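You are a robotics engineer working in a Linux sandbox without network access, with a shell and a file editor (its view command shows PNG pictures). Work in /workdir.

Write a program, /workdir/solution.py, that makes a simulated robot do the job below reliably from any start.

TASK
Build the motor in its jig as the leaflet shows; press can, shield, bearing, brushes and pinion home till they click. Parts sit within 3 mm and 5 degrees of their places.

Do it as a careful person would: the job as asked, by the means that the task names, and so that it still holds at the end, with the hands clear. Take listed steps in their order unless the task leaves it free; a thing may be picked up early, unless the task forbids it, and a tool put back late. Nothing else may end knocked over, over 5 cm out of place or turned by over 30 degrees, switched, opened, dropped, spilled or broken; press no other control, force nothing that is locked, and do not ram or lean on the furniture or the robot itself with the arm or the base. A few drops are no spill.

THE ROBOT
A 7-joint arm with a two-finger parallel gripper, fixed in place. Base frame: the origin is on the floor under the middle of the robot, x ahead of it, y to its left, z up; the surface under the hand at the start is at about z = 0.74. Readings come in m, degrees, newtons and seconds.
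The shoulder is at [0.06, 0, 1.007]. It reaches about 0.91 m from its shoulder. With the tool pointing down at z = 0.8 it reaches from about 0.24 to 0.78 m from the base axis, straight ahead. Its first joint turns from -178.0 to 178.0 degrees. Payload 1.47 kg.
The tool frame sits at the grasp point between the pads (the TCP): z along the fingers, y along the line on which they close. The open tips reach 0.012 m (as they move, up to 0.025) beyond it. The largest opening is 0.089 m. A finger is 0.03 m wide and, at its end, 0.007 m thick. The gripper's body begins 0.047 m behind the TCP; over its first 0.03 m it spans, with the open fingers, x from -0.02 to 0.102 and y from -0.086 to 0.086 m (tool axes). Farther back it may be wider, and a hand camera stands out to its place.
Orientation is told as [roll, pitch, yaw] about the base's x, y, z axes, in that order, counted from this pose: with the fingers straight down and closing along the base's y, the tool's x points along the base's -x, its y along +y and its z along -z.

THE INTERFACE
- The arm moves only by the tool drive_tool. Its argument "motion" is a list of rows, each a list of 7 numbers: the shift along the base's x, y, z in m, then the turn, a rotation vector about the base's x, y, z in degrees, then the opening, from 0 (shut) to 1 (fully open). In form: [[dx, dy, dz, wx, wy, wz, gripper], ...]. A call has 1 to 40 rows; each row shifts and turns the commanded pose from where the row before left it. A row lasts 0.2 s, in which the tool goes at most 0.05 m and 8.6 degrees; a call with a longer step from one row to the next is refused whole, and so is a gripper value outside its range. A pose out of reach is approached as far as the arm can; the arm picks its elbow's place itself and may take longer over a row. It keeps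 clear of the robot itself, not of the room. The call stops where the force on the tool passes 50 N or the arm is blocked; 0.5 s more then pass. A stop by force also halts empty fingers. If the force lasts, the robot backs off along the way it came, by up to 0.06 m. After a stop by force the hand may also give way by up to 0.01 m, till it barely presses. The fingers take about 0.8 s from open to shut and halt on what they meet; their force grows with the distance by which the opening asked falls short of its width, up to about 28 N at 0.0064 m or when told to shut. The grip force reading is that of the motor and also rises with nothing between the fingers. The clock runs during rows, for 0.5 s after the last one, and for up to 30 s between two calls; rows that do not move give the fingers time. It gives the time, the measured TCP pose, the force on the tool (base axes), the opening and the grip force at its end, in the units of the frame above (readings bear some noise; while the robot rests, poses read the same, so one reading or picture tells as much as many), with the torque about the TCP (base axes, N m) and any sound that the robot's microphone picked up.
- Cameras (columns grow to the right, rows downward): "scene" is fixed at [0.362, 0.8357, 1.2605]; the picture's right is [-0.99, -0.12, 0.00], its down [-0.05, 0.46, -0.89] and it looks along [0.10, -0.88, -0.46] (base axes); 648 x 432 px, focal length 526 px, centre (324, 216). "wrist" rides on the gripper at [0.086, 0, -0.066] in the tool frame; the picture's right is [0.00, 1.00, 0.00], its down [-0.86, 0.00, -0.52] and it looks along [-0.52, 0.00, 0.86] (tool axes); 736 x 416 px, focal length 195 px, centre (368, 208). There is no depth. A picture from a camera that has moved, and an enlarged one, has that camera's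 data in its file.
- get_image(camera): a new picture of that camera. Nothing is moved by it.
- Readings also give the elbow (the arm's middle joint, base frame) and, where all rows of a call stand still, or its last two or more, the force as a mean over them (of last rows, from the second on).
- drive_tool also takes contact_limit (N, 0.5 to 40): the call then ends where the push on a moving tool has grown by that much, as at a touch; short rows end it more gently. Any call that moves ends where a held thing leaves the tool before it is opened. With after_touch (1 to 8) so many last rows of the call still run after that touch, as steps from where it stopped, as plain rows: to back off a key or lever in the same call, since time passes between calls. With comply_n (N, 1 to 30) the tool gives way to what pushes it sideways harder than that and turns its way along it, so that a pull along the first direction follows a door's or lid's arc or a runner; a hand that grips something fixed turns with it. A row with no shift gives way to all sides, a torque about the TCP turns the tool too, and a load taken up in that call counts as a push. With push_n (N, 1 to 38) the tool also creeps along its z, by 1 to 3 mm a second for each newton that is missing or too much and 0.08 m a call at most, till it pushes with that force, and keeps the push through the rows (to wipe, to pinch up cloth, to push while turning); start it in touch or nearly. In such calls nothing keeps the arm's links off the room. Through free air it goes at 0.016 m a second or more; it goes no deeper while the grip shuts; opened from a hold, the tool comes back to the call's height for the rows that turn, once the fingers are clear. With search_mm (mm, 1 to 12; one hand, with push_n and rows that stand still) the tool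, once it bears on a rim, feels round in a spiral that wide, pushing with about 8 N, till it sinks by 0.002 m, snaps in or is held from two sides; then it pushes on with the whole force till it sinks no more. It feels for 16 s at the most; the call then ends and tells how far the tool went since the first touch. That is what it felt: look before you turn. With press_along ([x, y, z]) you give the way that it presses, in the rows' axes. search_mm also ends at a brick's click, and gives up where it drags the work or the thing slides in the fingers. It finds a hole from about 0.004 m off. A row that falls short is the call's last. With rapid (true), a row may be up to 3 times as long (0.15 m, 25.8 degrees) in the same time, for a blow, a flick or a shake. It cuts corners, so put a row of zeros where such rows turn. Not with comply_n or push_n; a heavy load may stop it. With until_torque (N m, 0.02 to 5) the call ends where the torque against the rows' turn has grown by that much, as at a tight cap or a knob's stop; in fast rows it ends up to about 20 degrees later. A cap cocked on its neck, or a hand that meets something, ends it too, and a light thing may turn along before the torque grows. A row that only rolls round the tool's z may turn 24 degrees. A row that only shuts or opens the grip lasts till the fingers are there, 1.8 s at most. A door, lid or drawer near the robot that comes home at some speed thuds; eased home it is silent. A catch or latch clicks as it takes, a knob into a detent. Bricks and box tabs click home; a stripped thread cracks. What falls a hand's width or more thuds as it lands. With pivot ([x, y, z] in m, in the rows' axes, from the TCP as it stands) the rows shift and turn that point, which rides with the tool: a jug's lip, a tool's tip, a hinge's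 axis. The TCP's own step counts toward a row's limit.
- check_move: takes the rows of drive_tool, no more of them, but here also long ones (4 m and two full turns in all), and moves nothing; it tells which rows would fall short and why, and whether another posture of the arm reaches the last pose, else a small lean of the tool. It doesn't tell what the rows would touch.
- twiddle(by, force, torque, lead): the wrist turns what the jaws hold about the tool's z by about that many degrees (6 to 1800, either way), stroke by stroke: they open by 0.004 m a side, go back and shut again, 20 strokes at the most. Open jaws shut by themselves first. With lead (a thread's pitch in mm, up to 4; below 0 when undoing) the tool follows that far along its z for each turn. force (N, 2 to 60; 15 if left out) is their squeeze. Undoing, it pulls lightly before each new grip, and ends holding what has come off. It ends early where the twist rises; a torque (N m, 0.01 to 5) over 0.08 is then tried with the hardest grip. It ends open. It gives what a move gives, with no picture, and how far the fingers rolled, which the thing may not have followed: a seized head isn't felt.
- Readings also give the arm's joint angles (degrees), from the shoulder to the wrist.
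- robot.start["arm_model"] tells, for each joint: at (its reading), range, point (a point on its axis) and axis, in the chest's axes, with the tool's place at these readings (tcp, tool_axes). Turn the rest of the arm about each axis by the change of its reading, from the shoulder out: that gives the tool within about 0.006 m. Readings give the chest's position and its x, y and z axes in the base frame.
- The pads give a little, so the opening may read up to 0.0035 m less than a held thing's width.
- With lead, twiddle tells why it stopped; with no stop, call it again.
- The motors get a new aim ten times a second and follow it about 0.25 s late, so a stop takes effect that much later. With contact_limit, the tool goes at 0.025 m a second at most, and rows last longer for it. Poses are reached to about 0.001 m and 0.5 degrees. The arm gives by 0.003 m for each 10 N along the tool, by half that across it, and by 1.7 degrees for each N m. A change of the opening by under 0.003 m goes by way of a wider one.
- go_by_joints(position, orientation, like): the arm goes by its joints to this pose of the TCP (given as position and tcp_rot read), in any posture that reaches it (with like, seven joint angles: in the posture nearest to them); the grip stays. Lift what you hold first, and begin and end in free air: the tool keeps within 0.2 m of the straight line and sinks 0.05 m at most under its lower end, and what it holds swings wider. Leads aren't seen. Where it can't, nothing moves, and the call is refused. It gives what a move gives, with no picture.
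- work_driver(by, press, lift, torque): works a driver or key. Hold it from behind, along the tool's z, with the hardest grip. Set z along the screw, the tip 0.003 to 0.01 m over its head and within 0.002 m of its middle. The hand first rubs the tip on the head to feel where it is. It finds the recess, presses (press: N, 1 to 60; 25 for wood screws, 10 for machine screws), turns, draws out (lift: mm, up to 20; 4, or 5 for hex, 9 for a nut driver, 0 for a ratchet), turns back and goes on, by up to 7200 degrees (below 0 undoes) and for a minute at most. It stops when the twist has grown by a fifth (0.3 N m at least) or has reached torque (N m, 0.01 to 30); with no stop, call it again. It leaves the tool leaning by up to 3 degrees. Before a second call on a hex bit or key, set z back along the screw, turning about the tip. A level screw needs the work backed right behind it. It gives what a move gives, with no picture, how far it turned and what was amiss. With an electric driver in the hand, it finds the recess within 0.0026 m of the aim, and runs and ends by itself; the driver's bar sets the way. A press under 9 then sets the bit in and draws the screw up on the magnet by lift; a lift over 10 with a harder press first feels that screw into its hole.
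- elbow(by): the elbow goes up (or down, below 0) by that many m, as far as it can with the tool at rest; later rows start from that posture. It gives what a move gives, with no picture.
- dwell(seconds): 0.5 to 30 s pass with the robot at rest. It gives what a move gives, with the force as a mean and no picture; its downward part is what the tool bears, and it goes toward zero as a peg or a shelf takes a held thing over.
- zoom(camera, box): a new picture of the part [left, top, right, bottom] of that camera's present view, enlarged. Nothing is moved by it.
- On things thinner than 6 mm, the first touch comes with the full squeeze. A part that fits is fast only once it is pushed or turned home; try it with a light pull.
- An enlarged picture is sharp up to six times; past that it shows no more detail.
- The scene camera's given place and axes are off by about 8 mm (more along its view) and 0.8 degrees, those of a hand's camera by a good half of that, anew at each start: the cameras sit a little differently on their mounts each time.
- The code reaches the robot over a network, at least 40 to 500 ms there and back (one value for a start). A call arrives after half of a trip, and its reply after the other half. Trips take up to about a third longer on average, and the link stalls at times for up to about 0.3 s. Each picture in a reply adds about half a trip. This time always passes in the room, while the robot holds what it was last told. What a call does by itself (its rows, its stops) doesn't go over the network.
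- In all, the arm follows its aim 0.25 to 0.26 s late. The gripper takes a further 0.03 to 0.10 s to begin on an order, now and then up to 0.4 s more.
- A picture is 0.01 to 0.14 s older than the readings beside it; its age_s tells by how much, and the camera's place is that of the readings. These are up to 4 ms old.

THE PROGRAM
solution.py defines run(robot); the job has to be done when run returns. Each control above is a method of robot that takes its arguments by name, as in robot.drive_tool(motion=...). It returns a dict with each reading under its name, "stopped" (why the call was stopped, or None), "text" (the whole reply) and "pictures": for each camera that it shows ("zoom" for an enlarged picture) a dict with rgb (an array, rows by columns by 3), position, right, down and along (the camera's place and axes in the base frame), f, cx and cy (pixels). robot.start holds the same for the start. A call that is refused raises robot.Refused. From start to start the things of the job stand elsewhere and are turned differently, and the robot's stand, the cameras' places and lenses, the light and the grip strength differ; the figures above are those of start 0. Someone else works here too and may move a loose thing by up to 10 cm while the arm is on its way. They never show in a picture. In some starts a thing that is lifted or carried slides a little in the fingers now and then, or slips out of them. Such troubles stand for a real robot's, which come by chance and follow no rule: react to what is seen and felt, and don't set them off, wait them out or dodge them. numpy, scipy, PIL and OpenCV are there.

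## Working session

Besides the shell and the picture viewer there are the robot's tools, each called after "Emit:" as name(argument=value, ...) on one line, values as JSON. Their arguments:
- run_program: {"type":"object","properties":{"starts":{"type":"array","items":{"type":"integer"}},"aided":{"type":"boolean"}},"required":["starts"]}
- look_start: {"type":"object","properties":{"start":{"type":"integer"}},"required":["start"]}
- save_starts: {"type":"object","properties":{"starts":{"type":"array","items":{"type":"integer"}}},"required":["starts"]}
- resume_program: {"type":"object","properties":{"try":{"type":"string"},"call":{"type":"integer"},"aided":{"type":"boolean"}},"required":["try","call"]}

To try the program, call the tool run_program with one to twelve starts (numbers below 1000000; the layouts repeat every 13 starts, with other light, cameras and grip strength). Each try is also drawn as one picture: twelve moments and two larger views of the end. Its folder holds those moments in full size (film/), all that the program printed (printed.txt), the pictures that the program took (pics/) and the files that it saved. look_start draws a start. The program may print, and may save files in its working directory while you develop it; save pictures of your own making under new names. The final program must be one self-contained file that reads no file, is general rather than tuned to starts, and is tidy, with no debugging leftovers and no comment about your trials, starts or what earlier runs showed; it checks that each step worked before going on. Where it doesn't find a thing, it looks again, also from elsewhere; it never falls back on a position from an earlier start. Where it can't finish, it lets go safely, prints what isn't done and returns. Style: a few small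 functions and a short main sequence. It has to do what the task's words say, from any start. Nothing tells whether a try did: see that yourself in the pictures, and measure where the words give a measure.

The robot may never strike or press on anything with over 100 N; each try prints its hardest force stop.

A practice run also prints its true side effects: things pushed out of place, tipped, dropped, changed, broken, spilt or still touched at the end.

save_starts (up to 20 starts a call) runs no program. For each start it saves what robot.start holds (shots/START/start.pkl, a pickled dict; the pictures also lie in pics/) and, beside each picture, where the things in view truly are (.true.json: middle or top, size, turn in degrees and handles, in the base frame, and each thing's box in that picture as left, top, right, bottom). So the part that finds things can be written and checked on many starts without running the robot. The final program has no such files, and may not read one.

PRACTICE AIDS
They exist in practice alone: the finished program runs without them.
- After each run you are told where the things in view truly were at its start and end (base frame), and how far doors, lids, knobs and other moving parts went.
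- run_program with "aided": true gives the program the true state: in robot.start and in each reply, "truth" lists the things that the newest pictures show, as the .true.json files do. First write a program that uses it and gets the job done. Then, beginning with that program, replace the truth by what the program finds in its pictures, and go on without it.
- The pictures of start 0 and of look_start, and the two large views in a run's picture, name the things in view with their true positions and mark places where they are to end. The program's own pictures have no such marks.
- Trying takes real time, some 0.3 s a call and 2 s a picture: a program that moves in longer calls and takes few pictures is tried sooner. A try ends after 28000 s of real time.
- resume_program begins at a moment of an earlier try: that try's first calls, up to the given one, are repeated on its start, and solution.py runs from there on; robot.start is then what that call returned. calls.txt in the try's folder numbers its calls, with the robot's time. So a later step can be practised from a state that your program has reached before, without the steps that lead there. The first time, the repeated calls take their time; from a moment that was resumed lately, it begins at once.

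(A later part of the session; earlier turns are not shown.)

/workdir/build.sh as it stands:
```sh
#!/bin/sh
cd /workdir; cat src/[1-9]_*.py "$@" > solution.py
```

```bash
cd /workdir && cat src/6_steps.py src/7_build.py src/9_run.py
```

```text
# ---------------------------------------------------------------- handling

def travel(bench, goal, *unmapped):
    """Take the hand, with what it holds, over everything to a pose."""
    arm, room, held = bench.arm, Room(bench, extra=unmapped), bench.held
    ends = [room.raised(pose, arm.width, held) for pose in (arm.tool, goal)]
    first, last = arm.chain.solve(ends[0], loosely=True), arm.chain.solve(ends[1], loosely=True)
    if first is None or last is None:
        raise Trouble("a pose is out of reach")
    count = int(max(np.abs(last - first).max() / 5.5, norm(gap(*ends)[:3]) / 24)) + 2
    path = [arm.chain.forward(joints)[0] for joints in np.linspace(first, last, count)[1:-1]]
    lifts = [0, *(room.raised(pose, arm.width, held)[2, 3] - pose[2, 3] for pose in path), 0]
    path = [shift(z=max(lifts[k:k + 3])) @ pose for k, pose in enumerate(path)]
    stopped = arm.drive(ends[0], *path, ends[1], goal, pace=35)
    if stopped:
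        raise Trouble(f"a move was {stopped}")


def vantages(bench, thing):
    """Free poses from which the camera sees a thing's side, with their azimuths."""
    arm, room = bench.arm, Room(bench)
    for (distance, slant, off_axis), aside in itertools.product(
            ((200, 45, 12), (260, 50, 0), (300, 58, -8)), (50, -50, 135, -135, 90, -90, 0, 155, -155)):
        azimuth = heading(thing.middle) + aside
        tool = arm.aimed(thing.middle, distance, azimuth, slant, off_axis)
        if min(*room.round_hand(tool, arm.width, 65), room.round_arm(tool)) > 10:
            yield azimuth, tool


def confirm(bench, thing, views):
    """Bring a loose thing's pose up to date from close views, or find that it has gone."""
    found, fit = locate([thing], views, reach=5, blockers=bench.others(thing))
    keep(views[0], [found], "confirm")
    debug("confirm", thing.name, round(fit, 2), gap(thing.pose, found.pose))
    moved, thing.pose = norm(found.middle - thing.middle), found.pose
    if fit < least_fit(thing.name) + 0.15 * (moved > 4):
        bench.lose(thing)
    if moved > 4 or thing not in bench.loose:
        raise Trouble(f"the {thing.name} is no longer where it was")


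def study(bench, thing, period):
    """Look at a part from its sides till slots, label or ribs tell which way it faces."""
    views, tried, blockers = [], [], bench.others(thing)
    for azimuth, tool in vantages(bench, thing):
        if any(apart(azimuth, other) < 60 for other in tried):
            continue
        travel(bench, tool)
        views, tried = [bench.arm.look(thing.skin, 15), *views], tried + [azimuth]
        confirm(bench, thing, views)
        turns = thing.spun(range(period))
        proofs = np.array([proof(one, views, blockers) for one in turns])
        thing.pose = turns[proofs.argmax()].pose
        lead = proofs.max() - np.roll(proofs, -proofs.argmax())[13:-12].max()
        debug("study", thing.name, round(azimuth), proofs.argmax(), round(lead, 1))
        if lead > 8:
            return confirm(bench, thing, views)
    raise Trouble(f"it cannot be seen which way the {thing.name} faces")


def inverted(bench, can):
    """Whether the can's label has its bold title at the bottom; the can's two ends are alike."""
    front = heading(-can.pose[:, 1])
    _, tool = min(vantages(bench, can), key=lambda vantage: apart(vantage[0], front))
    travel(bench, tool)
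    view = bench.arm.look(can.skin, 15)
    confirm(bench, can, [view])

    def tone(*heights):
        points = carry(can.pose, np.vstack([arc(28.5, z, -119, -61) for z in heights]))
        return pick_pixels(view.smooth, view.project(points)[None]).mean()

    debug("label", tone(36.7, 37.7, 38.7) / tone(34, 35) / (tone(21.3, 22.3, 23.3) / tone(25, 26)))
    return tone(36.7, 37.7, 38.7) / tone(34, 35) > 0.98 * tone(21.3, 22.3, 23.3) / tone(25, 26)


def check_hold(bench):
    if not bench.arm.holding:
        raise Trouble(f"the {bench.held.name} slipped out of the fingers")


def take(bench, thing, move):
    """Grip a part as planned, after a last look."""
    arm, hold = bench.arm, inv(move.tool) @ thing.pose
    above = shift(*(np.ptp(thing.skin[:, 2]) + 18) * way_up(move.tool))
    arm.span = move.width
    arm.grip(arm.span + PLAY)
    travel(bench, above @ move.tool)
    confirm(bench, thing, [arm.look(thing.skin, 12)])
    tool = thing.pose @ inv(hold)
    arm.settle(above @ tool)
    if arm.drive(tool, pace=5, contact_limit=8):
        bench.lose(thing)
        raise Trouble(f"the fingers met something on their way to the {thing.name}")
    arm.settle(tool)
    held = thing.at(inv(arm.tool) @ thing.pose)
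    held.pose[1, 3] -= held.middle[1]
    arm.grip(0)
    debug("grip", thing.name, round(arm.width, 2), "tilt", round(lean(tool @ DOWN)), gap(tool, arm.tool))
    if not arm.holding:
        arm.grip(arm.span + PLAY)
        bench.lose(thing)
        raise Trouble(f"the {thing.name} is not in the fingers")
    bench.loose.remove(thing)
    bench.held, bench.origin = held, thing.pose


def sight(bench):
    """See how the held part sits in the fingers, where it may have slid; returns it as it stands."""
    arm, held = bench.arm, bench.held
    check_hold(bench)
    part = held.at(arm.tool @ held.pose)
    view, axes = arm.look(part.skin, 12), shift(*part.middle) @ turn(z=heading(arm.tool[:, 1]))
    guesses = part.spun((0, -10, 10)) if held.name == "pinion" else [part]
    sunk, fit = locate(guesses, [view], (0.4, 0.3, 4, 1.5, 0.5, 0.7), 12, bench.built, axes)
    swung, better = locate(guesses, [view], (0.4, 5, 5, 8, 0.5, 0.7), 12, bench.built, axes)
    debug("sight", held.name, round(fit, 2), gap(part.pose, sunk.pose), round(better, 2), gap(part.pose, swung.pose))
    part = swung if better > fit + 0.08 else sunk
    keep(view, [part], "sight")
    if max(fit, better) < 0.7 * least_fit(held.name):
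        raise Trouble(f"the {held.name} cannot be made out in the fingers")
    held.pose = inv(arm.tool) @ part.pose
    return part


def release(bench, way):
    """Open the fingers and draw them back along a way; returns the part that was held."""
    arm, part = bench.arm, bench.held.at(bench.arm.tool @ bench.held.pose)
    arm.grip(arm.span + PLAY)
    bench.held = None
    back = shift(*20 * unit(way)) @ arm.tool
    arm.drive(back, shift(z=20) @ back, pace=15)
    return part


def put_down(bench, goal):
    """Lower the held part onto the bench till it touches, and let go."""
    arm, held = bench.arm, bench.held
    travel(bench, shift(z=25) @ goal @ inv(held.pose))
    arm.drive(shift(z=-3) @ goal @ inv(held.pose), pace=2, contact_limit=3)
    check_hold(bench)
    part = release(bench, way_up(arm.tool))
    bench.note(set_down(part.at(goal), (*part.middle[:2], bench.level)))


def let_go(bench):
    """Empty the hand after some trouble: put back what it holds, or note that it fell."""
    arm, held = bench.arm, bench.held
    if held and arm.holding:
        try:
            put_down(bench, bench.origin)
        except Trouble as trouble:
            print(trouble)
    if bench.held:
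        bench.upset.add(held.name)
        bench.lose(release(bench, UP))


def free_spots(bench, *left_out):
    """The roomiest places on the bench near the jig."""
    spots = carry(bench.jig.pose, np.mgrid[-200:101:25, -275:276:25, 0:1].reshape(3, -1).T)
    spots = spots[np.abs(norm(spots[:, :2], axis=1) - 540) < 130]
    taken = Room(bench, *left_out).points[::4, :2]
    space = norm(spots[:, None, :2] - taken, axis=2).min(1).clip(None, 130)
    order = np.argsort(norm(spots - bench.jig.middle, axis=1) / 10 - space)
    chosen = []
    for spot in spots[order]:
        if len(chosen) < 3 and all(norm(spot - other) > 90 for other in chosen):
            chosen.append(spot)
    return chosen


def feel_level(bench):
    """The bench's height, from a light touch at a free spot."""
    arm, spot = bench.arm, free_spots(bench)[0]
    tool = shift(*spot) @ turn(z=heading(spot) + 180) @ shift(z=fingertip(0)) @ DOWN
    arm.grip(0)
    travel(bench, shift(z=10) @ tool)
    touched = arm.drive(shift(z=-12) @ tool, pace=1, contact_limit=4)
    level = carry(arm.tool, (0, 0, fingertip(0)))[2]
    debug("level", level, bench.level, arm.reading["wrist_force"])
    arm.rise(level + 40)
    return level if touched and abs(level - bench.level) < 5 else bench.level


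def plan_aside(bench, room, thing, suits=lambda thing: True):
    """A move that takes a part to a free spot, turned in a way that suits; or None."""
    if plan(room, thing, lambda _: [thing.pose], 60 * UP, LEANS):
        for spot in free_spots(bench, thing):
            poses = [one.pose for one in set_down(thing, spot).spun(range(0, 360, 30)) if suits(one)]
            if move := plan(room, thing, lambda _: poses, 60 * UP, LEANS):
                return move
    return None


def plan_righting(bench, room, thing):
    """A move that gives a fallen part a quarter turn toward its usual way up; or None."""
    def goals(hold):
        hinge = unit((thing.pose @ inv(hold))[:3, 1] * (1, 1, 0))
        turned = [thing.at(turn(*angle * hinge) @ thing.pose) for angle in (90, -90)]
        return [one.pose for part in turned if fallen(part) < fallen(thing)
                for one in set_down(part, spot + drop * UP).spun(range(0, 360, 45))]

    for spot, drop in itertools.product(free_spots(bench, thing), (0, 7, 14)):
        if move := plan(room, thing, goals, 60 * UP, (58, 32)):
            return move
    return None


def move_aside(bench, thing, move):
    """Carry a part to another place on the bench."""
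    debug("move aside", thing.name, move.goal[:3, 3], round(lean(thing.pose)), round(lean(move.goal)))
    take(bench, thing, move)
    put_down(bench, move.goal)


# ---------------------------------------------------------------- building

ORDER = ("cap", "armature", "brush", "brush", "can", "spacer", "shield", "bearing", "pinion")
CLICKING = ("brush", "can", "shield", "bearing", "pinion")
# Each part's height in the jig, the turn that leaves it as good, and the length of its way in.
SEATS = {"cap": (20, 180, 15), "armature": (22.4, 15, 44), "can": (54.2, 360, 105),
         "spacer": (112.4, 15, 46), "shield": (109.4, 90, 50), "bearing": (122.4, 15, 37),
         "pinion": (138.2, 30, 21)}
TILTS = {"armature": (45, 40, 50), "brush": (12,)}
# How hard a part is pushed; a harder push on top of the motor can pry the can off the cap.
PUSHES = {"cap": 10, "armature": 6, "brush": 15, "can": 8, "spacer": 4, "shield": 6, "bearing": 6,
          "pinion": 6}
# How far from home a part is let go: one that clicks in the grip can jerk the can off the cap.
LET_GO = {"shield": 4.5, "bearing": 4.5}
# Where the fingertips are when they have pressed a part home.
TAMPS = {"cap": Pinch(41, 40, 1), "armature": Pinch(131, 0, 1), "brush": Pinch(-15.5, 0, 7.3),
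         "can": Pinch(61, 48, 1), "spacer": Pinch(10.5, 11, 1), "shield": Pinch(20, 18, 1),
         "bearing": Pinch(12, 13, 1), "pinion": Pinch(17, 6, 1)}


def seats(bench, name):
    """The poses in which the next part of this name is home."""
    front = bench.jig.pose @ turn(z=-90)
    if name == "brush":
        pose = front @ turn(z=180 * bench.spare("brush")) @ shift(46.2, 0, 43.3) @ turn(y=-90)
        return [Thing(name, pose @ turn(z=angle)) for angle in range(0, 360, 90)]
    height, period, _ = SEATS[name]
    return [Thing(name, front @ shift(z=height) @ turn(z=angle)) for angle in range(0, 360, period)]


def way_out(part):
    """The shift that takes a seated part clear of the motor."""
    return -20 * part.pose[:3, 2] if part.name == "brush" else SEATS[part.name][2] * UP


def plan_fitting(bench, room, thing):
    parts = seats(bench, thing.name)
    poses = [part.pose for part in parts]
    return plan(room, thing, lambda _: poses, way_out(parts[0]), TILTS.get(thing.name, LEANS))


def plan_relay(bench, room, thing):
    """A move that leaves a part easier to fit; or None."""
    plan_next = plan_righting if fallen(thing) else plan_fitting
    return ((fallen(thing) and plan_righting(bench, room, thing))
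            or plan_aside(bench, room, thing, lambda moved: plan_next(bench, room, moved)))


def make_way(bench, thing):
    """Move a part that cannot be fitted from where it lies, or else what is in its way."""
    def helps(*parts):
        room = Room(bench, thing, *parts)
        return plan_fitting(bench, room, thing) or plan_relay(bench, room, thing)

    def nearness(other):
        return min(norm(other.middle - near.middle) for near in (thing, bench.jig))

    if move := plan_relay(bench, Room(bench, thing), thing):
        return move_aside(bench, thing, move)
    others = [other for other in bench.others(thing, *bench.built) if other.name in ORDER]
    others = sorted((other for other in others if nearness(other) < 250), key=nearness)
    if helps(*others):
        for other in itertools.chain(filter(helps, others), others):
            if move := plan_aside(bench, Room(bench, other), other):
                return move_aside(bench, other, move)
    raise Trouble(f"there is no way to take the {thing.name} to its place")


def in_seat(bench, name):
    """Look at the part's place from the side; returns the part, in a list, if it sits loosely there."""
    guesses, room = seats(bench, name), Room(bench)
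    slack = (*0.7 + 5 * np.abs(unit(way_out(guesses[0]))), 2, 2, 10)
    end = carry(guesses[0].pose, (0, 0, 0 if name == "brush" else SHAPES[name].height))
    for _, tool in vantages(bench, guesses[0]):
        if not room.blind(tool, end):
            travel(bench, tool)
            view = bench.arm.look(guesses[0].skin, 15)
            part, fit = locate(guesses, [view], slack, 8, bench.built)
            keep(view, [part], "seat")
            debug("in seat", name, round(fit, 2), gap(guesses[0].pose, part.pose))
            return [part] if fit > least_fit(name) + 0.1 else []
    return []


def find(bench, name):
    """The parts of this name that are not built in, sought where last seen and then all over."""
    for _ in range(2):
        places = [thing.middle for thing in bench.lost + bench.loose if thing.name == name]
        bench.lost = []
        for place in places + bench.spots:
            found = [thing for thing in bench.survey(place) if thing.name == name]
            if not found and norm((place - bench.jig.middle)[:2]) < 90:
                found = in_seat(bench, name) or [one for one in bench.survey_jig() if one.name == name]
            if found:
                return found
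        bench.upset.add(name)
    raise Trouble(f"the {name} was not found")


def push(arm, home, out, limit, least=-3):
    """Creep inward, giving way sideways; returns how far from home the hand stopped.

    While still far out it also steers back onto the axis. It stops at a click, at a push of
    limit N, or least mm from home.
    """
    touch = np.inf
    for _ in range(70):
        off, force = gap(home, arm.tool)[:3], arm.force
        short = off @ out
        debug("   step", gap(home, arm.tool)[:3], force)
        if arm.clicked or force @ out > limit or short < least:
            break
        if 4 < short < touch - 2:
            arm.rows([np.r_[-out, 0, 0, 0]] * int(short - 3), contact_limit=2.5)
            touch = gap(home, arm.tool)[:3] @ out
        else:
            aside = 0.12 * force - 0.5 * off * (short > 7)
            arm.rows([np.r_[aside - (aside @ out + 0.6) * out, 0, 0, 0], STILL, STILL])
    debug("push", limit, False, gap(home, arm.tool), force)
    arm.rows([np.r_[0.3 * max(force @ out, 0) * out, 0, 0, 0], STILL, STILL])
    return short


def hand_on(bench, part, pinch):
    """The roomiest tool pose for a pinch on a seated part."""
    room, way = Room(bench, part), way_out(part)
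    return max(grasps(part, pinch, 12 if part.name == "brush" else 0),
               key=lambda tool: min(room.ease(tool, pinch.width, way), 8) - twist(tool) / 30)


def is_home(arm, part, short):
    return arm.clicked if part.name in CLICKING else abs(short) < 2


def tamp(bench, part):
    """Press a part that sits in its place home with the fingertips, and gauge that it is."""
    arm, tips, out = bench.arm, TAMPS[part.name], unit(way_out(part))
    home = hand_on(bench, part, tips)
    if part.name == "armature":
        home = home @ shift(y=3.7)  # one fingertip bears on the shaft's end, which would part the two
    clear = shift(*way_out(part) + 8 * out) @ home
    travel(bench, clear, part)
    arm.grip(tips.width)
    for effort in 1, 1.5, 2.2:
        arm.settle(clear)
        debug("tamp")
        short = push(arm, home, out, effort * PUSHES[part.name])
        if short < -2:
            arm.grip(tips.width + PLAY)
        arm.drive(clear, pace=10)
        if is_home(arm, part, short):
            return bench.built.append(part)
        if short < -2:
            break
    raise Trouble(f"the {part.name} could not be pressed home")


def insert(bench, part):
    """Take the held part to its seat and press it home."""
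    arm, held, way = bench.arm, bench.held, way_out(part)
    limit, engaged = PUSHES[part.name], 4 if part.name == "brush" else 7
    travel(bench, shift(*way + 15 * UP) @ part.pose @ inv(held.pose))
    for _ in range(3):
        sight(bench)
        home = part.pose @ inv(held.pose)
        arm.drive(shift(*way) @ home)
        arm.settle(shift(*way) @ home)
        debug("hover", gap(shift(*way) @ home, arm.tool))
        for on_rim in False, True, True:
            if on_rim:
                arm.rows([STILL] * 5, push_n=limit, search_mm=4, press_along=(-unit(way)).tolist())
                debug("push", limit, True, gap(home, arm.tool), arm.force)
            short = push(arm, home, unit(way), limit, LET_GO.get(part.name, -3))
            check_hold(bench)
            if short < engaged or arm.clicked:
                release(bench, way)
                if is_home(arm, part, short):
                    return bench.built.append(part)
                bench.lose(part)
                return tamp(bench, part)
        arm.drive(shift(*way) @ home, pace=3, contact_limit=8)
    raise Trouble(f"the {part.name} does not go in")


def mend(bench):
    """Where a joint has come apart, grip and press the clicked parts in turn till it is made again."""
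    arm, parts = bench.arm, [part for part in bench.built if part.name in CLICKING]
    within_reach = [part for part in parts if part.name != "brush"] or parts
    for part in within_reach * 3:
        if arm.joints >= len(parts):
            return
        print(f"a joint has come apart; pressing the {part.name} again")
        pinch = PINCHES[part.name][0]
        home = hand_on(bench, part, pinch)
        clear = shift(*75 * way_up(home)) @ home
        arm.grip(pinch.width + PLAY)
        travel(bench, clear)
        arm.settle(clear)
        debug("mend", part.name, arm.joints)
        if not arm.drive(home, pace=3, contact_limit=5):
            arm.clicked = False
            arm.grip(0)
            push(arm, home, unit(way_out(part)), PUSHES[part.name])
            arm.grip(pinch.width + PLAY)
        arm.drive(clear, pace=10)
    if arm.joints < len(parts):
        raise Trouble("the joint does not click again")


def attempt(bench, name):
    """Fit a part, or clear the way for it."""
    for other in {thing.name for thing in bench.lost} - {name}:
        find(bench, other)
    things = find(bench, name)
    if things[0] not in bench.loose:
        return tamp(bench, min(seats(bench, name), key=lambda seat: norm(seat.pose - things[0].pose)))
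    for thing in things:
        if name in ("cap", "can", "shield") and not fallen(thing):
            study(bench, thing, SEATS[name][1])
            if name == "can" and name in bench.upset and inverted(bench, thing):
                thing.pose = thing.pose @ shift(z=thing.shape.height) @ turn(y=180)
        if not fallen(thing) and (move := plan_fitting(bench, Room(bench, thing), thing)):
            take(bench, thing, move)
            return insert(bench, thing.at(move.goal))
    return make_way(bench, things[0])


def fit_part(bench, name):
    """Try till the part is home and all joints hold."""
    count, bench.arm.clicked = len(bench.built), False
    for _ in range(10):
        try:
            attempt(bench, name)
        except Trouble as trouble:
            print(trouble)
            debug("TROUBLE", trouble, bench.arm.tool[:3, 3])
            let_go(bench)
        if len(bench.built) > count:
            bench.lost = []
            return mend(bench)
    raise Trouble(f"the {name} could not be fitted")


def map_bench(arm):
    """Learn how the camera sits, and where the jig and the parts are."""
    views, jigs = circle_jig(arm)
    arm.mount, pose, _ = fit_mount(views, jigs)
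    bench = Bench(arm, Thing("jig", pose))
    for spot in bench.spots[:4]:
        bench.survey(spot)
    if bench.missing(bench.loose):
        bench.survey(bench.jig.middle)
    if bench.missing(bench.loose):
        bench.survey_jig()
    arm.mount, bench.jig.pose, _ = fit_mount(views, jigs, feel_level(bench))
    for thing in bench.loose:
        thing.pose = bench.jig.pose @ inv(pose) @ thing.pose
    return bench


def run(robot):
    arm, left = Arm(robot), list(ORDER)
    try:
        bench = map_bench(arm)
        while left:
            fit_part(bench, left[0])
            left.pop(0)
    except Trouble as trouble:
        print(f"{trouble}; not done: {', '.join(left)}")
    arm.rise(WORK_AREA[2] + 260)
```

```bash
cd /workdir && ./build.sh dev/head.py dev/tail_full.py && python3 -c "import ast;ast.parse(open('solution.py').read())" && cat dev/head.py dev/tail_full.py dev/summ.py
```

```text
import pickle, time
np.set_printoptions(suppress=True, precision=2, linewidth=200)
KEPT = []
def debug(*a):
    with open('log.txt','a') as f: print(*a,file=f)
def keep(v, things, name):
    KEPT.append(dict(name=name, rgb=v.rgb, f=v.f, cx=v.centre[0]+.5, cy=v.centre[1]+.5, position=v.given[:3,3]/1000, right=v.given[:3,0], down=v.given[:3,1], along=v.given[:3,2], tool=v.tool, width=v.width, mount=inv(v.given)@v.pose, things=[(t.name,t.pose) for t in things]))
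def dump():
    pickle.dump(KEPT, open('pics.pkl','wb'))
class Counted:
    def __init__(s, robot, n=0): s.r=robot; s.n=n; s.start=robot.start; s.Refused=robot.Refused
    def __getattr__(s, k):
        if k in('r','n'): raise AttributeError(k)
        def f(**a):
            out=getattr(s.r,k)(**a); s.n+=1
            if out.get('stopped'): debug(f'   [{s.n}] STOP',out['stopped'][:150])
            if out.get('heard'): debug(f'   [{s.n}] HEARD',out['heard'])
            with open('texts.txt','a') as f: print(s.n,k,repr(out.get('text','')),file=f)
            return out
        return f
def save_state(b, tag):
    r=b.arm.robot
    st=dict(n=r.n,jig=b.jig.pose,built=[(t.name,t.pose) for t in b.built[1:]],loose=[(t.name,t.pose) for t in b.loose],walls=b.walls,mount=b.arm.mount,camera=b.arm.camera,start=r.start,opening=b.arm.opening,spots=b.spots,upset=b.upset,joints=b.arm.joints)
    pickle.dump(st,open(f'state_{r.n}.pkl','wb')); debug('STATE',tag,r.n,'t',b.arm.reading['clock'],'cpu',round(time.process_time()))
def load_state(robot, path):
    st=pickle.load(open(path,'rb')); r=Counted(robot,st['n']); now=robot.start; r.start=st['start']
    arm=Arm(r); arm.reading=now; arm.mount=st['mount']; arm.camera=st['camera']; arm.opening=st['opening']
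    if 'position' not in now: arm.rows([np.zeros(6)])
    b=Bench(arm,Thing('jig',st['jig'])); b.built+=[Thing(*t) for t in st['built']]; b.loose=[Thing(*t) for t in st['loose']]; b.walls=st['walls']; b.spots=st.get('spots',b.spots); b.upset=st.get('upset',set())
    arm.joints=st.get('joints',sum(t.name in CLICKING for t in b.built))
    return b
def F(arm): return np.array(arm.reading['wrist_force'])

_run,_attempt,_map=run,attempt,map_bench
def attempt(b,name):
    save_state(b,name); return _attempt(b,name)
def map_bench(arm):
    b=_map(arm); debug('jig',gap(np.eye(4),b.jig.pose)); debug('loose',[(t.name,*t.middle.round().astype(int).tolist()) for t in b.loose]); return b
def run(robot):
    try: _run(Counted(robot))
    finally: dump(); debug('END cpu',round(time.process_time()))
import sys,re,glob
# summ.py runprefix...: one line of events per run
for pre in sys.argv[1:]:
  for d in sorted(glob.glob(f'/workdir/runs/{pre}*'),key=lambda d:(d.split('/')[-1][:3],int(d.split('start')[-1]))):
    out=[]
    try: L=open(d+'/log.txt').read().split('\n')
    except: continue
    for l in L:
        w=l.replace('[',' ').replace(']',' ').split()
        if not w: continue
        if w[0]=='STATE': out.append(f'| {w[1]}@{w[2]}')
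        elif w[0]=='grip' and w[4]!='0' and w[1] not in('brush',): out.append('t'+w[4])
        elif w[0]=='push': 
            v=list(map(float,w[3:6])); s=max(v,key=abs) if 0 else (v[2] if 'brush' not in [o for o in out if o.startswith('|')][-1] else v[1])
            out.append(('F' if w[2]=='True' else 'p')+f'{s:.1f}')
        elif w[0]=='tamp': out.append('T')
        elif w[0]=='mend': out.append('MEND:'+w[1])
        elif 'HEARD' in l: out.append('*'+l.split('HEARD ')[1].replace(', ','+'))
        elif w[0]=='TROUBLE': out.append('!!'+l[8:].split('[')[0][:70]+str(list(map(lambda x:round(float(x)),w[-3:]))))
        elif w[0]=='move': out.append('MOVE:'+w[2])
        elif w[0]=='sight':
            v=list(map(float,w[3:9])); u=list(map(float,w[10:16])); use=u if float(w[9])>float(w[2])+.08 else v
            if max(map(abs,use))>2: out.append('slid'+str([round(x,1) for x in use]))
        elif w[0]=='in': out.append('seat?'+w[3])
        elif w[0]=='END': out.append(l)
    print(d.split('/')[-1],' '.join(out)); print()
```

Emit:
run_program(starts=[76,77,78,79,80,81,82,83,84,85,86,87])

```text
start 76: the program ran to its end; ended at 891 s after 454 calls; force stops 0; side effects: none; picture: runs/050_start76/film.png
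truly, at the start (base frame, m): brush end cap middle [0.406, 0.1, 0.76], turned 171.0 degrees; wound armature middle [0.685, 0.473, 0.759], turned -1.0 degrees; brass spacer middle [0.546, 0.447, 0.745], turned -148.0 degrees; motor can middle [0.685, 0.33, 0.77], turned 17.0 degrees; front shield middle [0.623, 0.1, 0.749], turned 81.0 degrees; front bearing middle [0.6, 0.002, 0.745], turned 12.0 degrees; brush cartridge middle [0.402, 0.296, 0.747], turned 45.0 degrees; brush cartridge middle [0.413, 0.182, 0.747], turned -41.0 degrees; motor pinion middle [0.47, 0.232, 0.748], turned 100.0 degrees
truly, at the end (base frame, m): brush end cap middle [0.54, 0.3, 0.78], turned -90.0 degrees; wound armature middle [0.541, 0.3, 0.827], turned -140.0 degrees; motor can middle [0.54, 0.3, 0.824], turned -90.0 degrees; front shield middle [0.54, 0.3, 0.859], turned 89.0 degrees; front bearing middle [0.54, 0.3, 0.868], turned 133.0 degrees; brush cartridge middle [0.54, 0.268, 0.783], turned 0.0 degrees; brush cartridge middle [0.54, 0.332, 0.783], turned 180.0 degrees; motor pinion middle [0.541, 0.3, 0.886], turned 120.0 degrees; armature stand middle [0.54, 0.535, 0.756], turned -90.0 degrees; leaflet middle [0.858, 0.316, 0.873], turned -97.0 degrees
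a move was stopped in row 7: the held thing left the tool; the commanded pose is now the measured one
the armature is no longer where it was
a move was stopped in row 21: the held thing left the tool; the commanded pose is now the measured one

start 77: the program ran to its end; ended at 701 s after 391 calls; force stops 0; side effects: none; picture: runs/050_start77/film.png
truly, at the start (base frame, m): brush end cap middle [0.462, 0.334, 0.76], turned -98.0 degrees; wound armature middle [0.652, 0.25, 0.759], turned 93.0 degrees; brass spacer middle [0.669, 0.089, 0.745], turned -69.0 degrees; motor can middle [0.712, 0.387, 0.77], turned 140.0 degrees; front shield middle [0.71, 0.165, 0.749], turned -116.0 degrees; front bearing middle [0.277, 0.131, 0.745], turned -58.0 degrees; brush cartridge middle [0.505, 0.063, 0.747], turned -20.0 degrees; brush cartridge middle [0.48, -0.013, 0.747], turned 0.0 degrees; motor pinion middle [0.549, 0.089, 0.748], turned 24.0 degrees; armature stand middle [0.54, 0.435, 0.756], turned -90.0 degrees
truly, at the end (base frame, m): brush end cap middle [0.54, 0.2, 0.78], turned 90.0 degrees; wound armature middle [0.54, 0.2, 0.827], turned 96.0 degrees; motor can middle [0.54, 0.2, 0.824], turned -90.0 degrees; front shield middle [0.54, 0.2, 0.859], turned 91.0 degrees; front bearing middle [0.54, 0.2, 0.868], turned 48.0 degrees; brush cartridge middle [0.54, 0.231, 0.783], turned -180.0 degrees; brush cartridge middle [0.54, 0.168, 0.783], turned 0.0 degrees; motor pinion middle [0.54, 0.2, 0.886], turned 91.0 degrees; armature stand middle [0.54, 0.435, 0.756], turned -90.0 degrees; leaflet middle [0.887, 0.237, 0.873], turned -88.0 degrees

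start 78: the program ran to its end; ended at 839 s after 445 calls; force stops 0; side effects: none; picture: runs/050_start78/film.png
truly, at the start (base frame, m): brush end cap middle [0.704, 0.183, 0.76], turned 150.0 degrees; wound armature middle [0.467, 0.084, 0.759], turned 46.0 degrees; brass spacer middle [0.382, 0.28, 0.745], turned -165.0 degrees; motor can middle [0.449, 0.202, 0.77], turned 42.0 degrees; front shield middle [0.574, 0.235, 0.749], turned -38.0 degrees; front bearing middle [0.683, -0.131, 0.745], turned 128.0 degrees; brush cartridge middle [0.568, -0.07, 0.747], turned -30.0 degrees; brush cartridge middle [0.491, -0.025, 0.747], turned -23.0 degrees; motor pinion middle [0.642, 0.107, 0.748], turned 71.0 degrees
truly, at the end (base frame, m): brush end cap middle [0.54, 0.1, 0.78], turned 90.0 degrees; wound armature middle [0.54, 0.1, 0.827], turned 75.0 degrees; motor can middle [0.54, 0.1, 0.824], turned -90.0 degrees; front shield middle [0.54, 0.1, 0.859], turned -90.0 degrees; front bearing middle [0.54, 0.1, 0.868], turned -125.0 degrees; brush cartridge middle [0.54, 0.131, 0.783], turned 180.0 degrees; brush cartridge middle [0.54, 0.068, 0.783], turned 0.0 degrees; motor pinion middle [0.54, 0.1, 0.886], turned 118.0 degrees; armature stand middle [0.54, 0.335, 0.756], turned -90.0 degrees; leaflet middle [0.868, 0.114, 0.873], turned -92.0 degrees
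a move was stopped in row 7: the held thing left the tool; the commanded pose is now the measured one
a move was stopped in row 12: the held thing left the tool; the commanded pose is now the measured one
the bearing is no longer where it was

start 79: the program ran to its end; ended at 688 s after 430 calls; force stops 0; side effects: none; picture: runs/050_start79/film.png
truly, at the start (base frame, m): brush end cap middle [0.457, 0.281, 0.76], turned -123.0 degrees; wound armature middle [0.662, 0.245, 0.759], turned -165.0 degrees; brass spacer middle [0.506, -0.155, 0.745], turned 3.0 degrees; motor can middle [0.425, 0.067, 0.77], turned 136.0 degrees; front shield middle [0.675, 0.088, 0.749], turned -140.0 degrees; front bearing middle [0.381, 0.174, 0.745], turned -145.0 degrees; brush cartridge middle [0.607, 0.007, 0.747], turned 13.0 degrees; brush cartridge middle [0.586, -0.087, 0.747], turned -2.0 degrees; motor pinion middle [0.547, 0.045, 0.748], turned 100.0 degrees
truly, at the end (base frame, m): brush end cap middle [0.54, 0.15, 0.78], turned -90.0 degrees; wound armature middle [0.54, 0.15, 0.827], turned -89.0 degrees; motor can middle [0.54, 0.15, 0.824], turned -90.0 degrees; front shield middle [0.54, 0.15, 0.859], turned -90.0 degrees; front bearing middle [0.54, 0.15, 0.868], turned -40.0 degrees; brush cartridge middle [0.54, 0.181, 0.783], turned -180.0 degrees; brush cartridge middle [0.54, 0.118, 0.783], turned 0.0 degrees; motor pinion middle [0.54, 0.15, 0.886], turned 58.0 degrees; armature stand middle [0.54, 0.385, 0.756], turned -90.0 degrees; leaflet middle [0.899, 0.017, 0.873], turned -86.0 degrees
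the cap is no longer where it was

start 80: the program ran to its end; ended at 654 s after 389 calls; force stops 0; side effects: none; picture: runs/050_start80/film.png
truly, at the start (base frame, m): brush end cap middle [0.692, -0.01, 0.76], turned -114.0 degrees; wound armature middle [0.487, 0.035, 0.759], turned 6.0 degrees; brass spacer middle [0.532, 0.259, 0.745], turned 142.0 degrees; motor can middle [0.74, 0.126, 0.77], turned -125.0 degrees; front shield middle [0.73, 0.261, 0.749], turned -64.0 degrees; front bearing middle [0.466, -0.069, 0.745], turned 83.0 degrees; brush cartridge middle [0.62, 0.051, 0.747], turned -10.0 degrees; brush cartridge middle [0.616, -0.052, 0.747], turned -23.0 degrees; motor pinion middle [0.605, -0.002, 0.748], turned 84.0 degrees
truly, at the end (base frame, m): brush end cap middle [0.59, 0.15, 0.78], turned -90.0 degrees; wound armature middle [0.59, 0.15, 0.827], turned -133.0 degrees; motor can middle [0.59, 0.15, 0.824], turned -90.0 degrees; front shield middle [0.59, 0.15, 0.859], turned 0.0 degrees; front bearing middle [0.59, 0.15, 0.868], turned -173.0 degrees; brush cartridge middle [0.59, 0.182, 0.783], turned -180.0 degrees; brush cartridge middle [0.59, 0.118, 0.783], turned 0.0 degrees; motor pinion middle [0.59, 0.15, 0.886], turned 122.0 degrees; armature stand middle [0.59, 0.385, 0.756], turned -90.0 degrees; leaflet middle [0.908, 0.128, 0.873], turned -92.0 degrees

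start 81: the program ran to its end; ended at 746 s after 427 calls; force stops 0; side effects: none; picture: runs/050_start81/film.png
truly, at the start (base frame, m): brush end cap middle [0.548, 0.268, 0.76], turned -108.0 degrees; wound armature middle [0.675, 0.189, 0.759], turned -25.0 degrees; brass spacer middle [0.498, 0.168, 0.745], turned 175.0 degrees; motor can middle [0.738, 0.363, 0.77], turned -126.0 degrees; front shield middle [0.573, -0.111, 0.749], turned -63.0 degrees; front bearing middle [0.709, 0.042, 0.745], turned -167.0 degrees; brush cartridge middle [0.437, 0.063, 0.747], turned -8.0 degrees; brush cartridge middle [0.585, -0.005, 0.747], turned 6.0 degrees; motor pinion middle [0.652, 0.026, 0.748], turned -144.0 degrees
truly, at the end (base frame, m): brush end cap middle [0.59, 0.15, 0.78], turned -90.0 degrees; wound armature middle [0.59, 0.15, 0.827], turned -100.0 degrees; motor can middle [0.59, 0.15, 0.824], turned -90.0 degrees; front shield middle [0.59, 0.15, 0.859], turned 0.0 degrees; front bearing middle [0.59, 0.15, 0.868], turned -64.0 degrees; brush cartridge middle [0.59, 0.118, 0.783], turned 0.0 degrees; brush cartridge middle [0.59, 0.182, 0.783], turned 180.0 degrees; motor pinion middle [0.59, 0.15, 0.886], turned -91.0 degrees; armature stand middle [0.59, 0.385, 0.756], turned -90.0 degrees; leaflet middle [0.889, 0.023, 0.873], turned -101.0 degrees
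the cap is no longer where it was
a move was stopped in row 15: the held thing left the tool; the commanded pose is now the measured one

start 82: the program ran to its end; ended at 832 s after 419 calls; force stops 0; side effects: none; picture: runs/050_start82/film.png
truly, at the start (base frame, m): brush end cap middle [0.396, 0.269, 0.76], turned -69.0 degrees; wound armature middle [0.412, 0.14, 0.759], turned -166.0 degrees; brass spacer middle [0.584, 0.2, 0.745], turned -120.0 degrees; motor can middle [0.653, 0.226, 0.77], turned 174.0 degrees; front shield middle [0.524, -0.222, 0.749], turned 114.0 degrees; front bearing middle [0.494, 0.201, 0.745], turned -7.0 degrees; brush cartridge middle [0.627, -0.051, 0.747], turned 14.0 degrees; brush cartridge middle [0.525, -0.072, 0.747], turned -11.0 degrees; motor pinion middle [0.737, 0.081, 0.748], turned 55.0 degrees
truly, at the end (base frame, m): brush end cap middle [0.54, 0.1, 0.78], turned -90.0 degrees; wound armature middle [0.54, 0.1, 0.827], turned -83.0 degrees; motor can middle [0.54, 0.1, 0.824], turned -89.0 degrees; front shield middle [0.54, 0.1, 0.859], turned -180.0 degrees; front bearing middle [0.54, 0.1, 0.868], turned -52.0 degrees; brush cartridge middle [0.54, 0.068, 0.783], turned 0.0 degrees; brush cartridge middle [0.54, 0.132, 0.783], turned -180.0 degrees; motor pinion middle [0.54, 0.1, 0.886], turned -87.0 degrees; armature stand middle [0.54, 0.335, 0.756], turned -90.0 degrees; leaflet middle [0.869, 0.223, 0.873], turned -89.0 degrees
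a move was stopped in row 12: the held thing left the tool; the commanded pose is now the measured one

start 83: the program ran to its end; ended at 831 s after 411 calls; force stops 0; side effects: none; picture: runs/050_start83/film.png
truly, at the start (base frame, m): brush end cap middle [0.393, 0.149, 0.76], turned -163.0 degrees; wound armature middle [0.593, 0.162, 0.778], turned 87.0 degrees; brass spacer middle [0.633, -0.012, 0.745], turned -125.0 degrees; motor can middle [0.765, 0.144, 0.77], turned 72.0 degrees; front shield middle [0.679, -0.162, 0.749], turned 99.0 degrees; front bearing middle [0.502, -0.077, 0.745], turned -31.0 degrees; brush cartridge middle [0.662, 0.037, 0.747], turned 4.0 degrees; brush cartridge middle [0.418, 0.041, 0.747], turned -27.0 degrees; motor pinion middle [0.448, -0.1, 0.748], turned -23.0 degrees
truly, at the end (base frame, m): brush end cap middle [0.59, 0.15, 0.78], turned 90.0 degrees; wound armature middle [0.59, 0.15, 0.827], turned -117.0 degrees; motor can middle [0.59, 0.15, 0.824], turned -90.0 degrees; front shield middle [0.59, 0.15, 0.859], turned 91.0 degrees; front bearing middle [0.59, 0.15, 0.868], turned 74.0 degrees; brush cartridge middle [0.59, 0.118, 0.783], turned 0.0 degrees; brush cartridge middle [0.59, 0.181, 0.783], turned 180.0 degrees; motor pinion middle [0.59, 0.15, 0.886], turned 2.0 degrees; armature stand middle [0.59, 0.385, 0.756], turned -90.0 degrees; leaflet middle [0.968, 0.047, 0.873], turned -90.0 degrees

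start 84: the program ran to its end; ended at 851 s after 455 calls; force stops 0; side effects: none; picture: runs/050_start84/film.png
truly, at the start (base frame, m): brush end cap middle [0.649, 0.271, 0.76], turned -86.0 degrees; wound armature middle [0.674, 0.591, 0.759], turned -162.0 degrees; brass spacer middle [0.419, 0.284, 0.745], turned 50.0 degrees; motor can middle [0.596, 0.414, 0.77], turned -122.0 degrees; front shield middle [0.402, 0.104, 0.749], turned -138.0 degrees; front bearing middle [0.438, 0.332, 0.745], turned 103.0 degrees; brush cartridge middle [0.51, 0.19, 0.747], turned -7.0 degrees; brush cartridge middle [0.511, 0.066, 0.747], turned 4.0 degrees; motor pinion middle [0.388, 0.346, 0.748], turned 157.0 degrees; armature stand middle [0.54, 0.535, 0.756], turned -90.0 degrees
truly, at the end (base frame, m): brush end cap middle [0.54, 0.3, 0.78], turned 90.0 degrees; wound armature middle [0.54, 0.3, 0.827], turned -105.0 degrees; motor can middle [0.54, 0.3, 0.824], turned -90.0 degrees; front shield middle [0.54, 0.3, 0.859], turned 180.0 degrees; front bearing middle [0.54, 0.3, 0.868], turned -167.0 degrees; brush cartridge middle [0.54, 0.332, 0.783], turned -180.0 degrees; brush cartridge middle [0.54, 0.269, 0.783], turned 0.0 degrees; motor pinion middle [0.54, 0.3, 0.886], turned -121.0 degrees; armature stand middle [0.54, 0.535, 0.756], turned -90.0 degrees; leaflet middle [0.875, 0.2, 0.873], turned -95.0 degrees
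a move was stopped in row 7: the held thing left the tool; the commanded pose is now the measured one
a move was stopped in row 7: the held thing left the tool; the commanded pose is now the measured one

start 85: the program ran to its end; ended at 840 s after 408 calls; force stops 0; side effects: none; picture: runs/050_start85/film.png
truly, at the start (base frame, m): brush end cap middle [0.443, 0.261, 0.76], turned -125.0 degrees; wound armature middle [0.59, 0.342, 0.759], turned -43.0 degrees; brass spacer middle [0.67, -0.012, 0.745], turned 16.0 degrees; motor can middle [0.735, 0.329, 0.77], turned 138.0 degrees; front shield middle [0.476, 0.152, 0.749], turned 74.0 degrees; front bearing middle [0.734, -0.083, 0.745], turned 144.0 degrees; brush cartridge middle [0.526, 0.061, 0.747], turned 32.0 degrees; brush cartridge middle [0.442, 0.05, 0.747], turned -30.0 degrees; motor pinion middle [0.682, 0.164, 0.748], turned 8.0 degrees; armature stand middle [0.59, 0.435, 0.756], turned -90.0 degrees
truly, at the end (base frame, m): brush end cap middle [0.59, 0.2, 0.78], turned 90.0 degrees; wound armature middle [0.59, 0.2, 0.827], turned -15.0 degrees; motor can middle [0.59, 0.2, 0.824], turned -90.0 degrees; front shield middle [0.59, 0.2, 0.859], turned 0.0 degrees; front bearing middle [0.59, 0.2, 0.868], turned -113.0 degrees; brush cartridge middle [0.59, 0.168, 0.783], turned 0.0 degrees; brush cartridge middle [0.59, 0.231, 0.783], turned -180.0 degrees; motor pinion middle [0.59, 0.2, 0.886], turned 60.0 degrees; armature stand middle [0.59, 0.435, 0.756], turned -90.0 degrees; leaflet middle [0.926, 0.159, 0.873], turned -92.0 degrees
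the cap is no longer where it was

start 86: the program ran to its end; ended at 668 s after 409 calls; force stops 0; side effects: none; picture: runs/050_start86/film.png
truly, at the start (base frame, m): brush end cap middle [0.42, 0.236, 0.76], turned 106.0 degrees; wound armature middle [0.328, 0.356, 0.759], turned -49.0 degrees; brass spacer middle [0.647, 0.28, 0.745], turned -53.0 degrees; motor can middle [0.694, 0.141, 0.77], turned -99.0 degrees; front shield middle [0.628, -0.024, 0.749], turned -35.0 degrees; front bearing middle [0.455, 0.107, 0.745], turned -55.0 degrees; brush cartridge middle [0.381, 0.135, 0.747], turned -26.0 degrees; brush cartridge middle [0.554, 0.079, 0.747], turned -16.0 degrees; motor pinion middle [0.575, -0.102, 0.748], turned -170.0 degrees
truly, at the end (base frame, m): brush end cap middle [0.54, 0.2, 0.78], turned 90.0 degrees; wound armature middle [0.54, 0.2, 0.827], turned -46.0 degrees; motor can middle [0.54, 0.2, 0.824], turned -90.0 degrees; front shield middle [0.54, 0.2, 0.859], turned 0.0 degrees; front bearing middle [0.54, 0.2, 0.868], turned 52.0 degrees; brush cartridge middle [0.54, 0.232, 0.783], turned 180.0 degrees; brush cartridge middle [0.54, 0.169, 0.783], turned 0.0 degrees; motor pinion middle [0.54, 0.2, 0.886], turned -151.0 degrees; armature stand middle [0.54, 0.435, 0.756], turned -90.0 degrees; leaflet middle [0.878, 0.07, 0.873], turned -83.0 degrees

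start 87: the program ran to its end; ended at 754 s after 404 calls; force stops 0; side effects: none; picture: runs/050_start87/film.png
truly, at the start (base frame, m): brush end cap middle [0.675, 0.322, 0.76], turned 169.0 degrees; wound armature middle [0.799, 0.411, 0.759], turned -81.0 degrees; brass spacer middle [0.579, -0.012, 0.745], turned 7.0 degrees; motor can middle [0.514, 0.263, 0.77], turned -172.0 degrees; front shield middle [0.806, 0.135, 0.749], turned -63.0 degrees; front bearing middle [0.417, 0.168, 0.745], turned -8.0 degrees; brush cartridge middle [0.723, 0.209, 0.747], turned 30.0 degrees; brush cartridge middle [0.498, 0.018, 0.747], turned 34.0 degrees; motor pinion middle [0.549, 0.162, 0.748], turned -26.0 degrees; armature stand middle [0.64, 0.435, 0.756], turned -90.0 degrees
truly, at the end (base frame, m): brush end cap middle [0.64, 0.2, 0.78], turned -90.0 degrees; wound armature middle [0.64, 0.2, 0.827], turned -1.0 degrees; motor can middle [0.64, 0.2, 0.824], turned -90.0 degrees; front shield middle [0.64, 0.2, 0.859], turned 0.0 degrees; front bearing middle [0.64, 0.2, 0.868], turned 95.0 degrees; brush cartridge middle [0.64, 0.232, 0.783], turned -180.0 degrees; brush cartridge middle [0.64, 0.168, 0.783], turned 0.0 degrees; motor pinion middle [0.64, 0.2, 0.886], turned 121.0 degrees; armature stand middle [0.64, 0.435, 0.756], turned -90.0 degrees; leaflet middle [0.99, 0.255, 0.873], turned -90.0 degrees
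```

```bash
cd /workdir && python3 dev/summ.py 050; ls start0/pics; ls runs/050_start76
```

```text
050_start76 | cap@50 p-0.1 | armature@99 t40 !!a move was stopped in row 7: the held thing left the tool; the command[674, 453, 852] | armature@114 !!the armature is no longer where it was [686, 466, 827] | armature@122 t50 p0.1 | brush@160 *snap p-0.5 | brush@203 *snap p-0.1 | can@250 *thud !!a move was stopped in row 21: the held thing left the tool; the comman[586, 317, 960] | can@266 *snap p0.0 | spacer@305 t15 p-0.7 | shield@342 p3.9 T *snap p-0.0 | bearing@380 p4.5 T *snap p-0.1 | pinion@413 *snap p-1.2 END cpu 45

050_start77 | cap@49 p0.2 | armature@85 MOVE:armature | armature@101 t40 p-0.1 | brush@138 *snap p-0.3 | brush@178 *snap p-0.6 | can@222 t15 *snap p-0.3 | spacer@259 t15 p-0.7 | shield@292 p3.6 T *snap p-0.1 | bearing@331 p3.3 T *snap p-0.2 | pinion@364 *snap p0.1 END cpu 45

050_start78 | cap@48 p-0.1 | armature@91 t46 p0.1 | brush@130 *snap p-0.6 | brush@166 *snap p-0.4 | can@209 !!a move was stopped in row 7: the held thing left the tool; the command[461, 193, 883] | can@227 *snap p0.9 | spacer@269 t15 p-0.5 | shield@302 p3.8 T *snap p-0.1 | bearing@343 !!a move was stopped in row 12: the held thing left the tool; the comman[667, -68, 875] | bearing@360 !!the bearing is no longer where it was [677, -114, 802] | bearing@368 p1.3 T *snap p-0.1 | pinion@404 *snap p-0.7 END cpu 46

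050_start79 | cap@48 !!the cap is no longer where it was [457, 280, 830] | cap@58 p0.8 | armature@106 t45 p0.2 | brush@150 *snap p0.8 | brush@192 *snap p0.1 | can@240 *snap p0.5 | spacer@277 t15 p-0.0 | shield@308 p3.2 T *snap p0.1 | bearing@347 p2.4 T *snap p-0.1 | pinion@389 *snap p1.0 END cpu 35

050_start80 | cap@51 p0.1 | armature@100 t45 p0.1 | brush@135 *snap p-0.4 | brush@176 slid[-0.5, 2.5, 2.1, 2.0, 0.0, -0.1] *snap p2.6 | can@218 *snap p-0.1 | spacer@252 t15 p-1.1 | shield@287 t15 p4.0 T *snap p-0.1 | bearing@325 p3.9 T *snap p0.0 | pinion@357 *snap p-0.3 END cpu 31

050_start81 | cap@50 !!the cap is no longer where it was [549, 268, 831] | cap@59 p0.3 | armature@110 t50 p-0.3 | brush@146 *snap p0.3 | brush@187 *snap p1.0 | can@227 t15 *snap p0.0 | spacer@264 t15 *thud !!a move was stopped in row 15: the held thing left the tool; the comman[551, 162, 906] | spacer@279 t15 p-0.2 | shield@314 p3.4 T *snap p-0.4 | bearing@352 p3.3 T *snap p-0.3 | pinion@391 *snap p-0.1 END cpu 36

050_start82 | cap@50 p0.2 | armature@90 t45 !!a move was stopped in row 12: the held thing left the tool; the comman[466, 138, 862] | armature@105 t45 p0.1 | brush@146 *snap p0.5 | brush@188 *snap p1.2 | can@234 *snap p0.2 | spacer@274 t15 p-0.0 | shield@308 p4.0 T *snap p-0.0 | bearing@349 p4.5 T *snap p0.1 | pinion@390 *snap p0.0 END cpu 35

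050_start83 | cap@57 MOVE:armature | cap@77 p-0.2 | armature@123 t50 p-0.2 | brush@158 *snap p0.2 | brush@197 *snap p0.6 | can@243 t15 *snap p-0.0 | spacer@278 t15 p-0.3 | shield@310 p3.6 T *snap p-0.0 | bearing@350 p4.3 T *snap p-0.3 | pinion@385 *snap p0.2 END cpu 56

050_start84 | cap@48 p-0.1 | armature@96 MOVE:armature t31 | armature@117 t45 p-0.5 | brush@158 *snap p0.5 | brush@208 *snap p0.2 | can@252 *snap p0.0 | spacer@285 t15 !!a move was stopped in row 7: the held thing left the tool; the command[430, 285, 857] | spacer@301 t15 p-0.1 | shield@332 !!a move was stopped in row 7: the held thing left the tool; the command[448, 146, 866] | shield@349 p3.2 T *snap p-0.1 | bearing@391 p4.2 T *snap p0.0 | pinion@425 slid[0.1, -0.3, 2.3, 0.1, -0.1, -0.1] *snap p1.1 END cpu 45

050_start85 | cap@48 !!the cap is no longer where it was [444, 260, 830] | cap@58 p1.1 | armature@97 t45 p-0.0 | brush@138 *snap p0.2 | brush@182 *snap p-0.1 | can@232 t15 *snap p0.1 | spacer@267 t15 p-0.7 | shield@299 p3.6 T *snap p-0.2 | bearing@340 p4.2 T *snap p0.1 | pinion@378 *snap p0.1 END cpu 39

050_start86 | cap@49 p0.3 | armature@88 t50 p-0.3 | brush@123 *snap p0.6 | brush@163 *snap p0.2 | can@214 slid[0.0, 0.1, -2.1, 0.6, -0.1, 0.1] *snap p-0.2 | spacer@253 t15 p-0.3 | shield@287 p3.3 T *snap p-0.0 | bearing@331 p4.5 T *snap p-0.2 | pinion@380 *snap p0.1 END cpu 30

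050_start87 | cap@50 p0.1 | armature@97 t45 p-0.1 | brush@144 *snap p-0.5 | brush@184 *snap p0.2 | can@223 *snap p-0.2 | spacer@262 t15 p-0.2 | shield@299 t15 p3.9 T *snap p-0.3 | bearing@336 p2.9 T *snap p0.1 | pinion@373 *snap p0.4 END cpu 32

000_scene.json
000_scene.png
000_wrist.json
000_wrist.png
calls.txt
film
film.png
log.txt
pics
pics.pkl
printed.txt
solution.py
state_114.pkl
state_122.pkl
state_160.pkl
state_203.pkl
state_250.pkl
state_266.pkl
state_305.pkl
state_342.pkl
state_380.pkl
state_413.pkl
state_50.pkl
state_99.pkl
texts.txt
```

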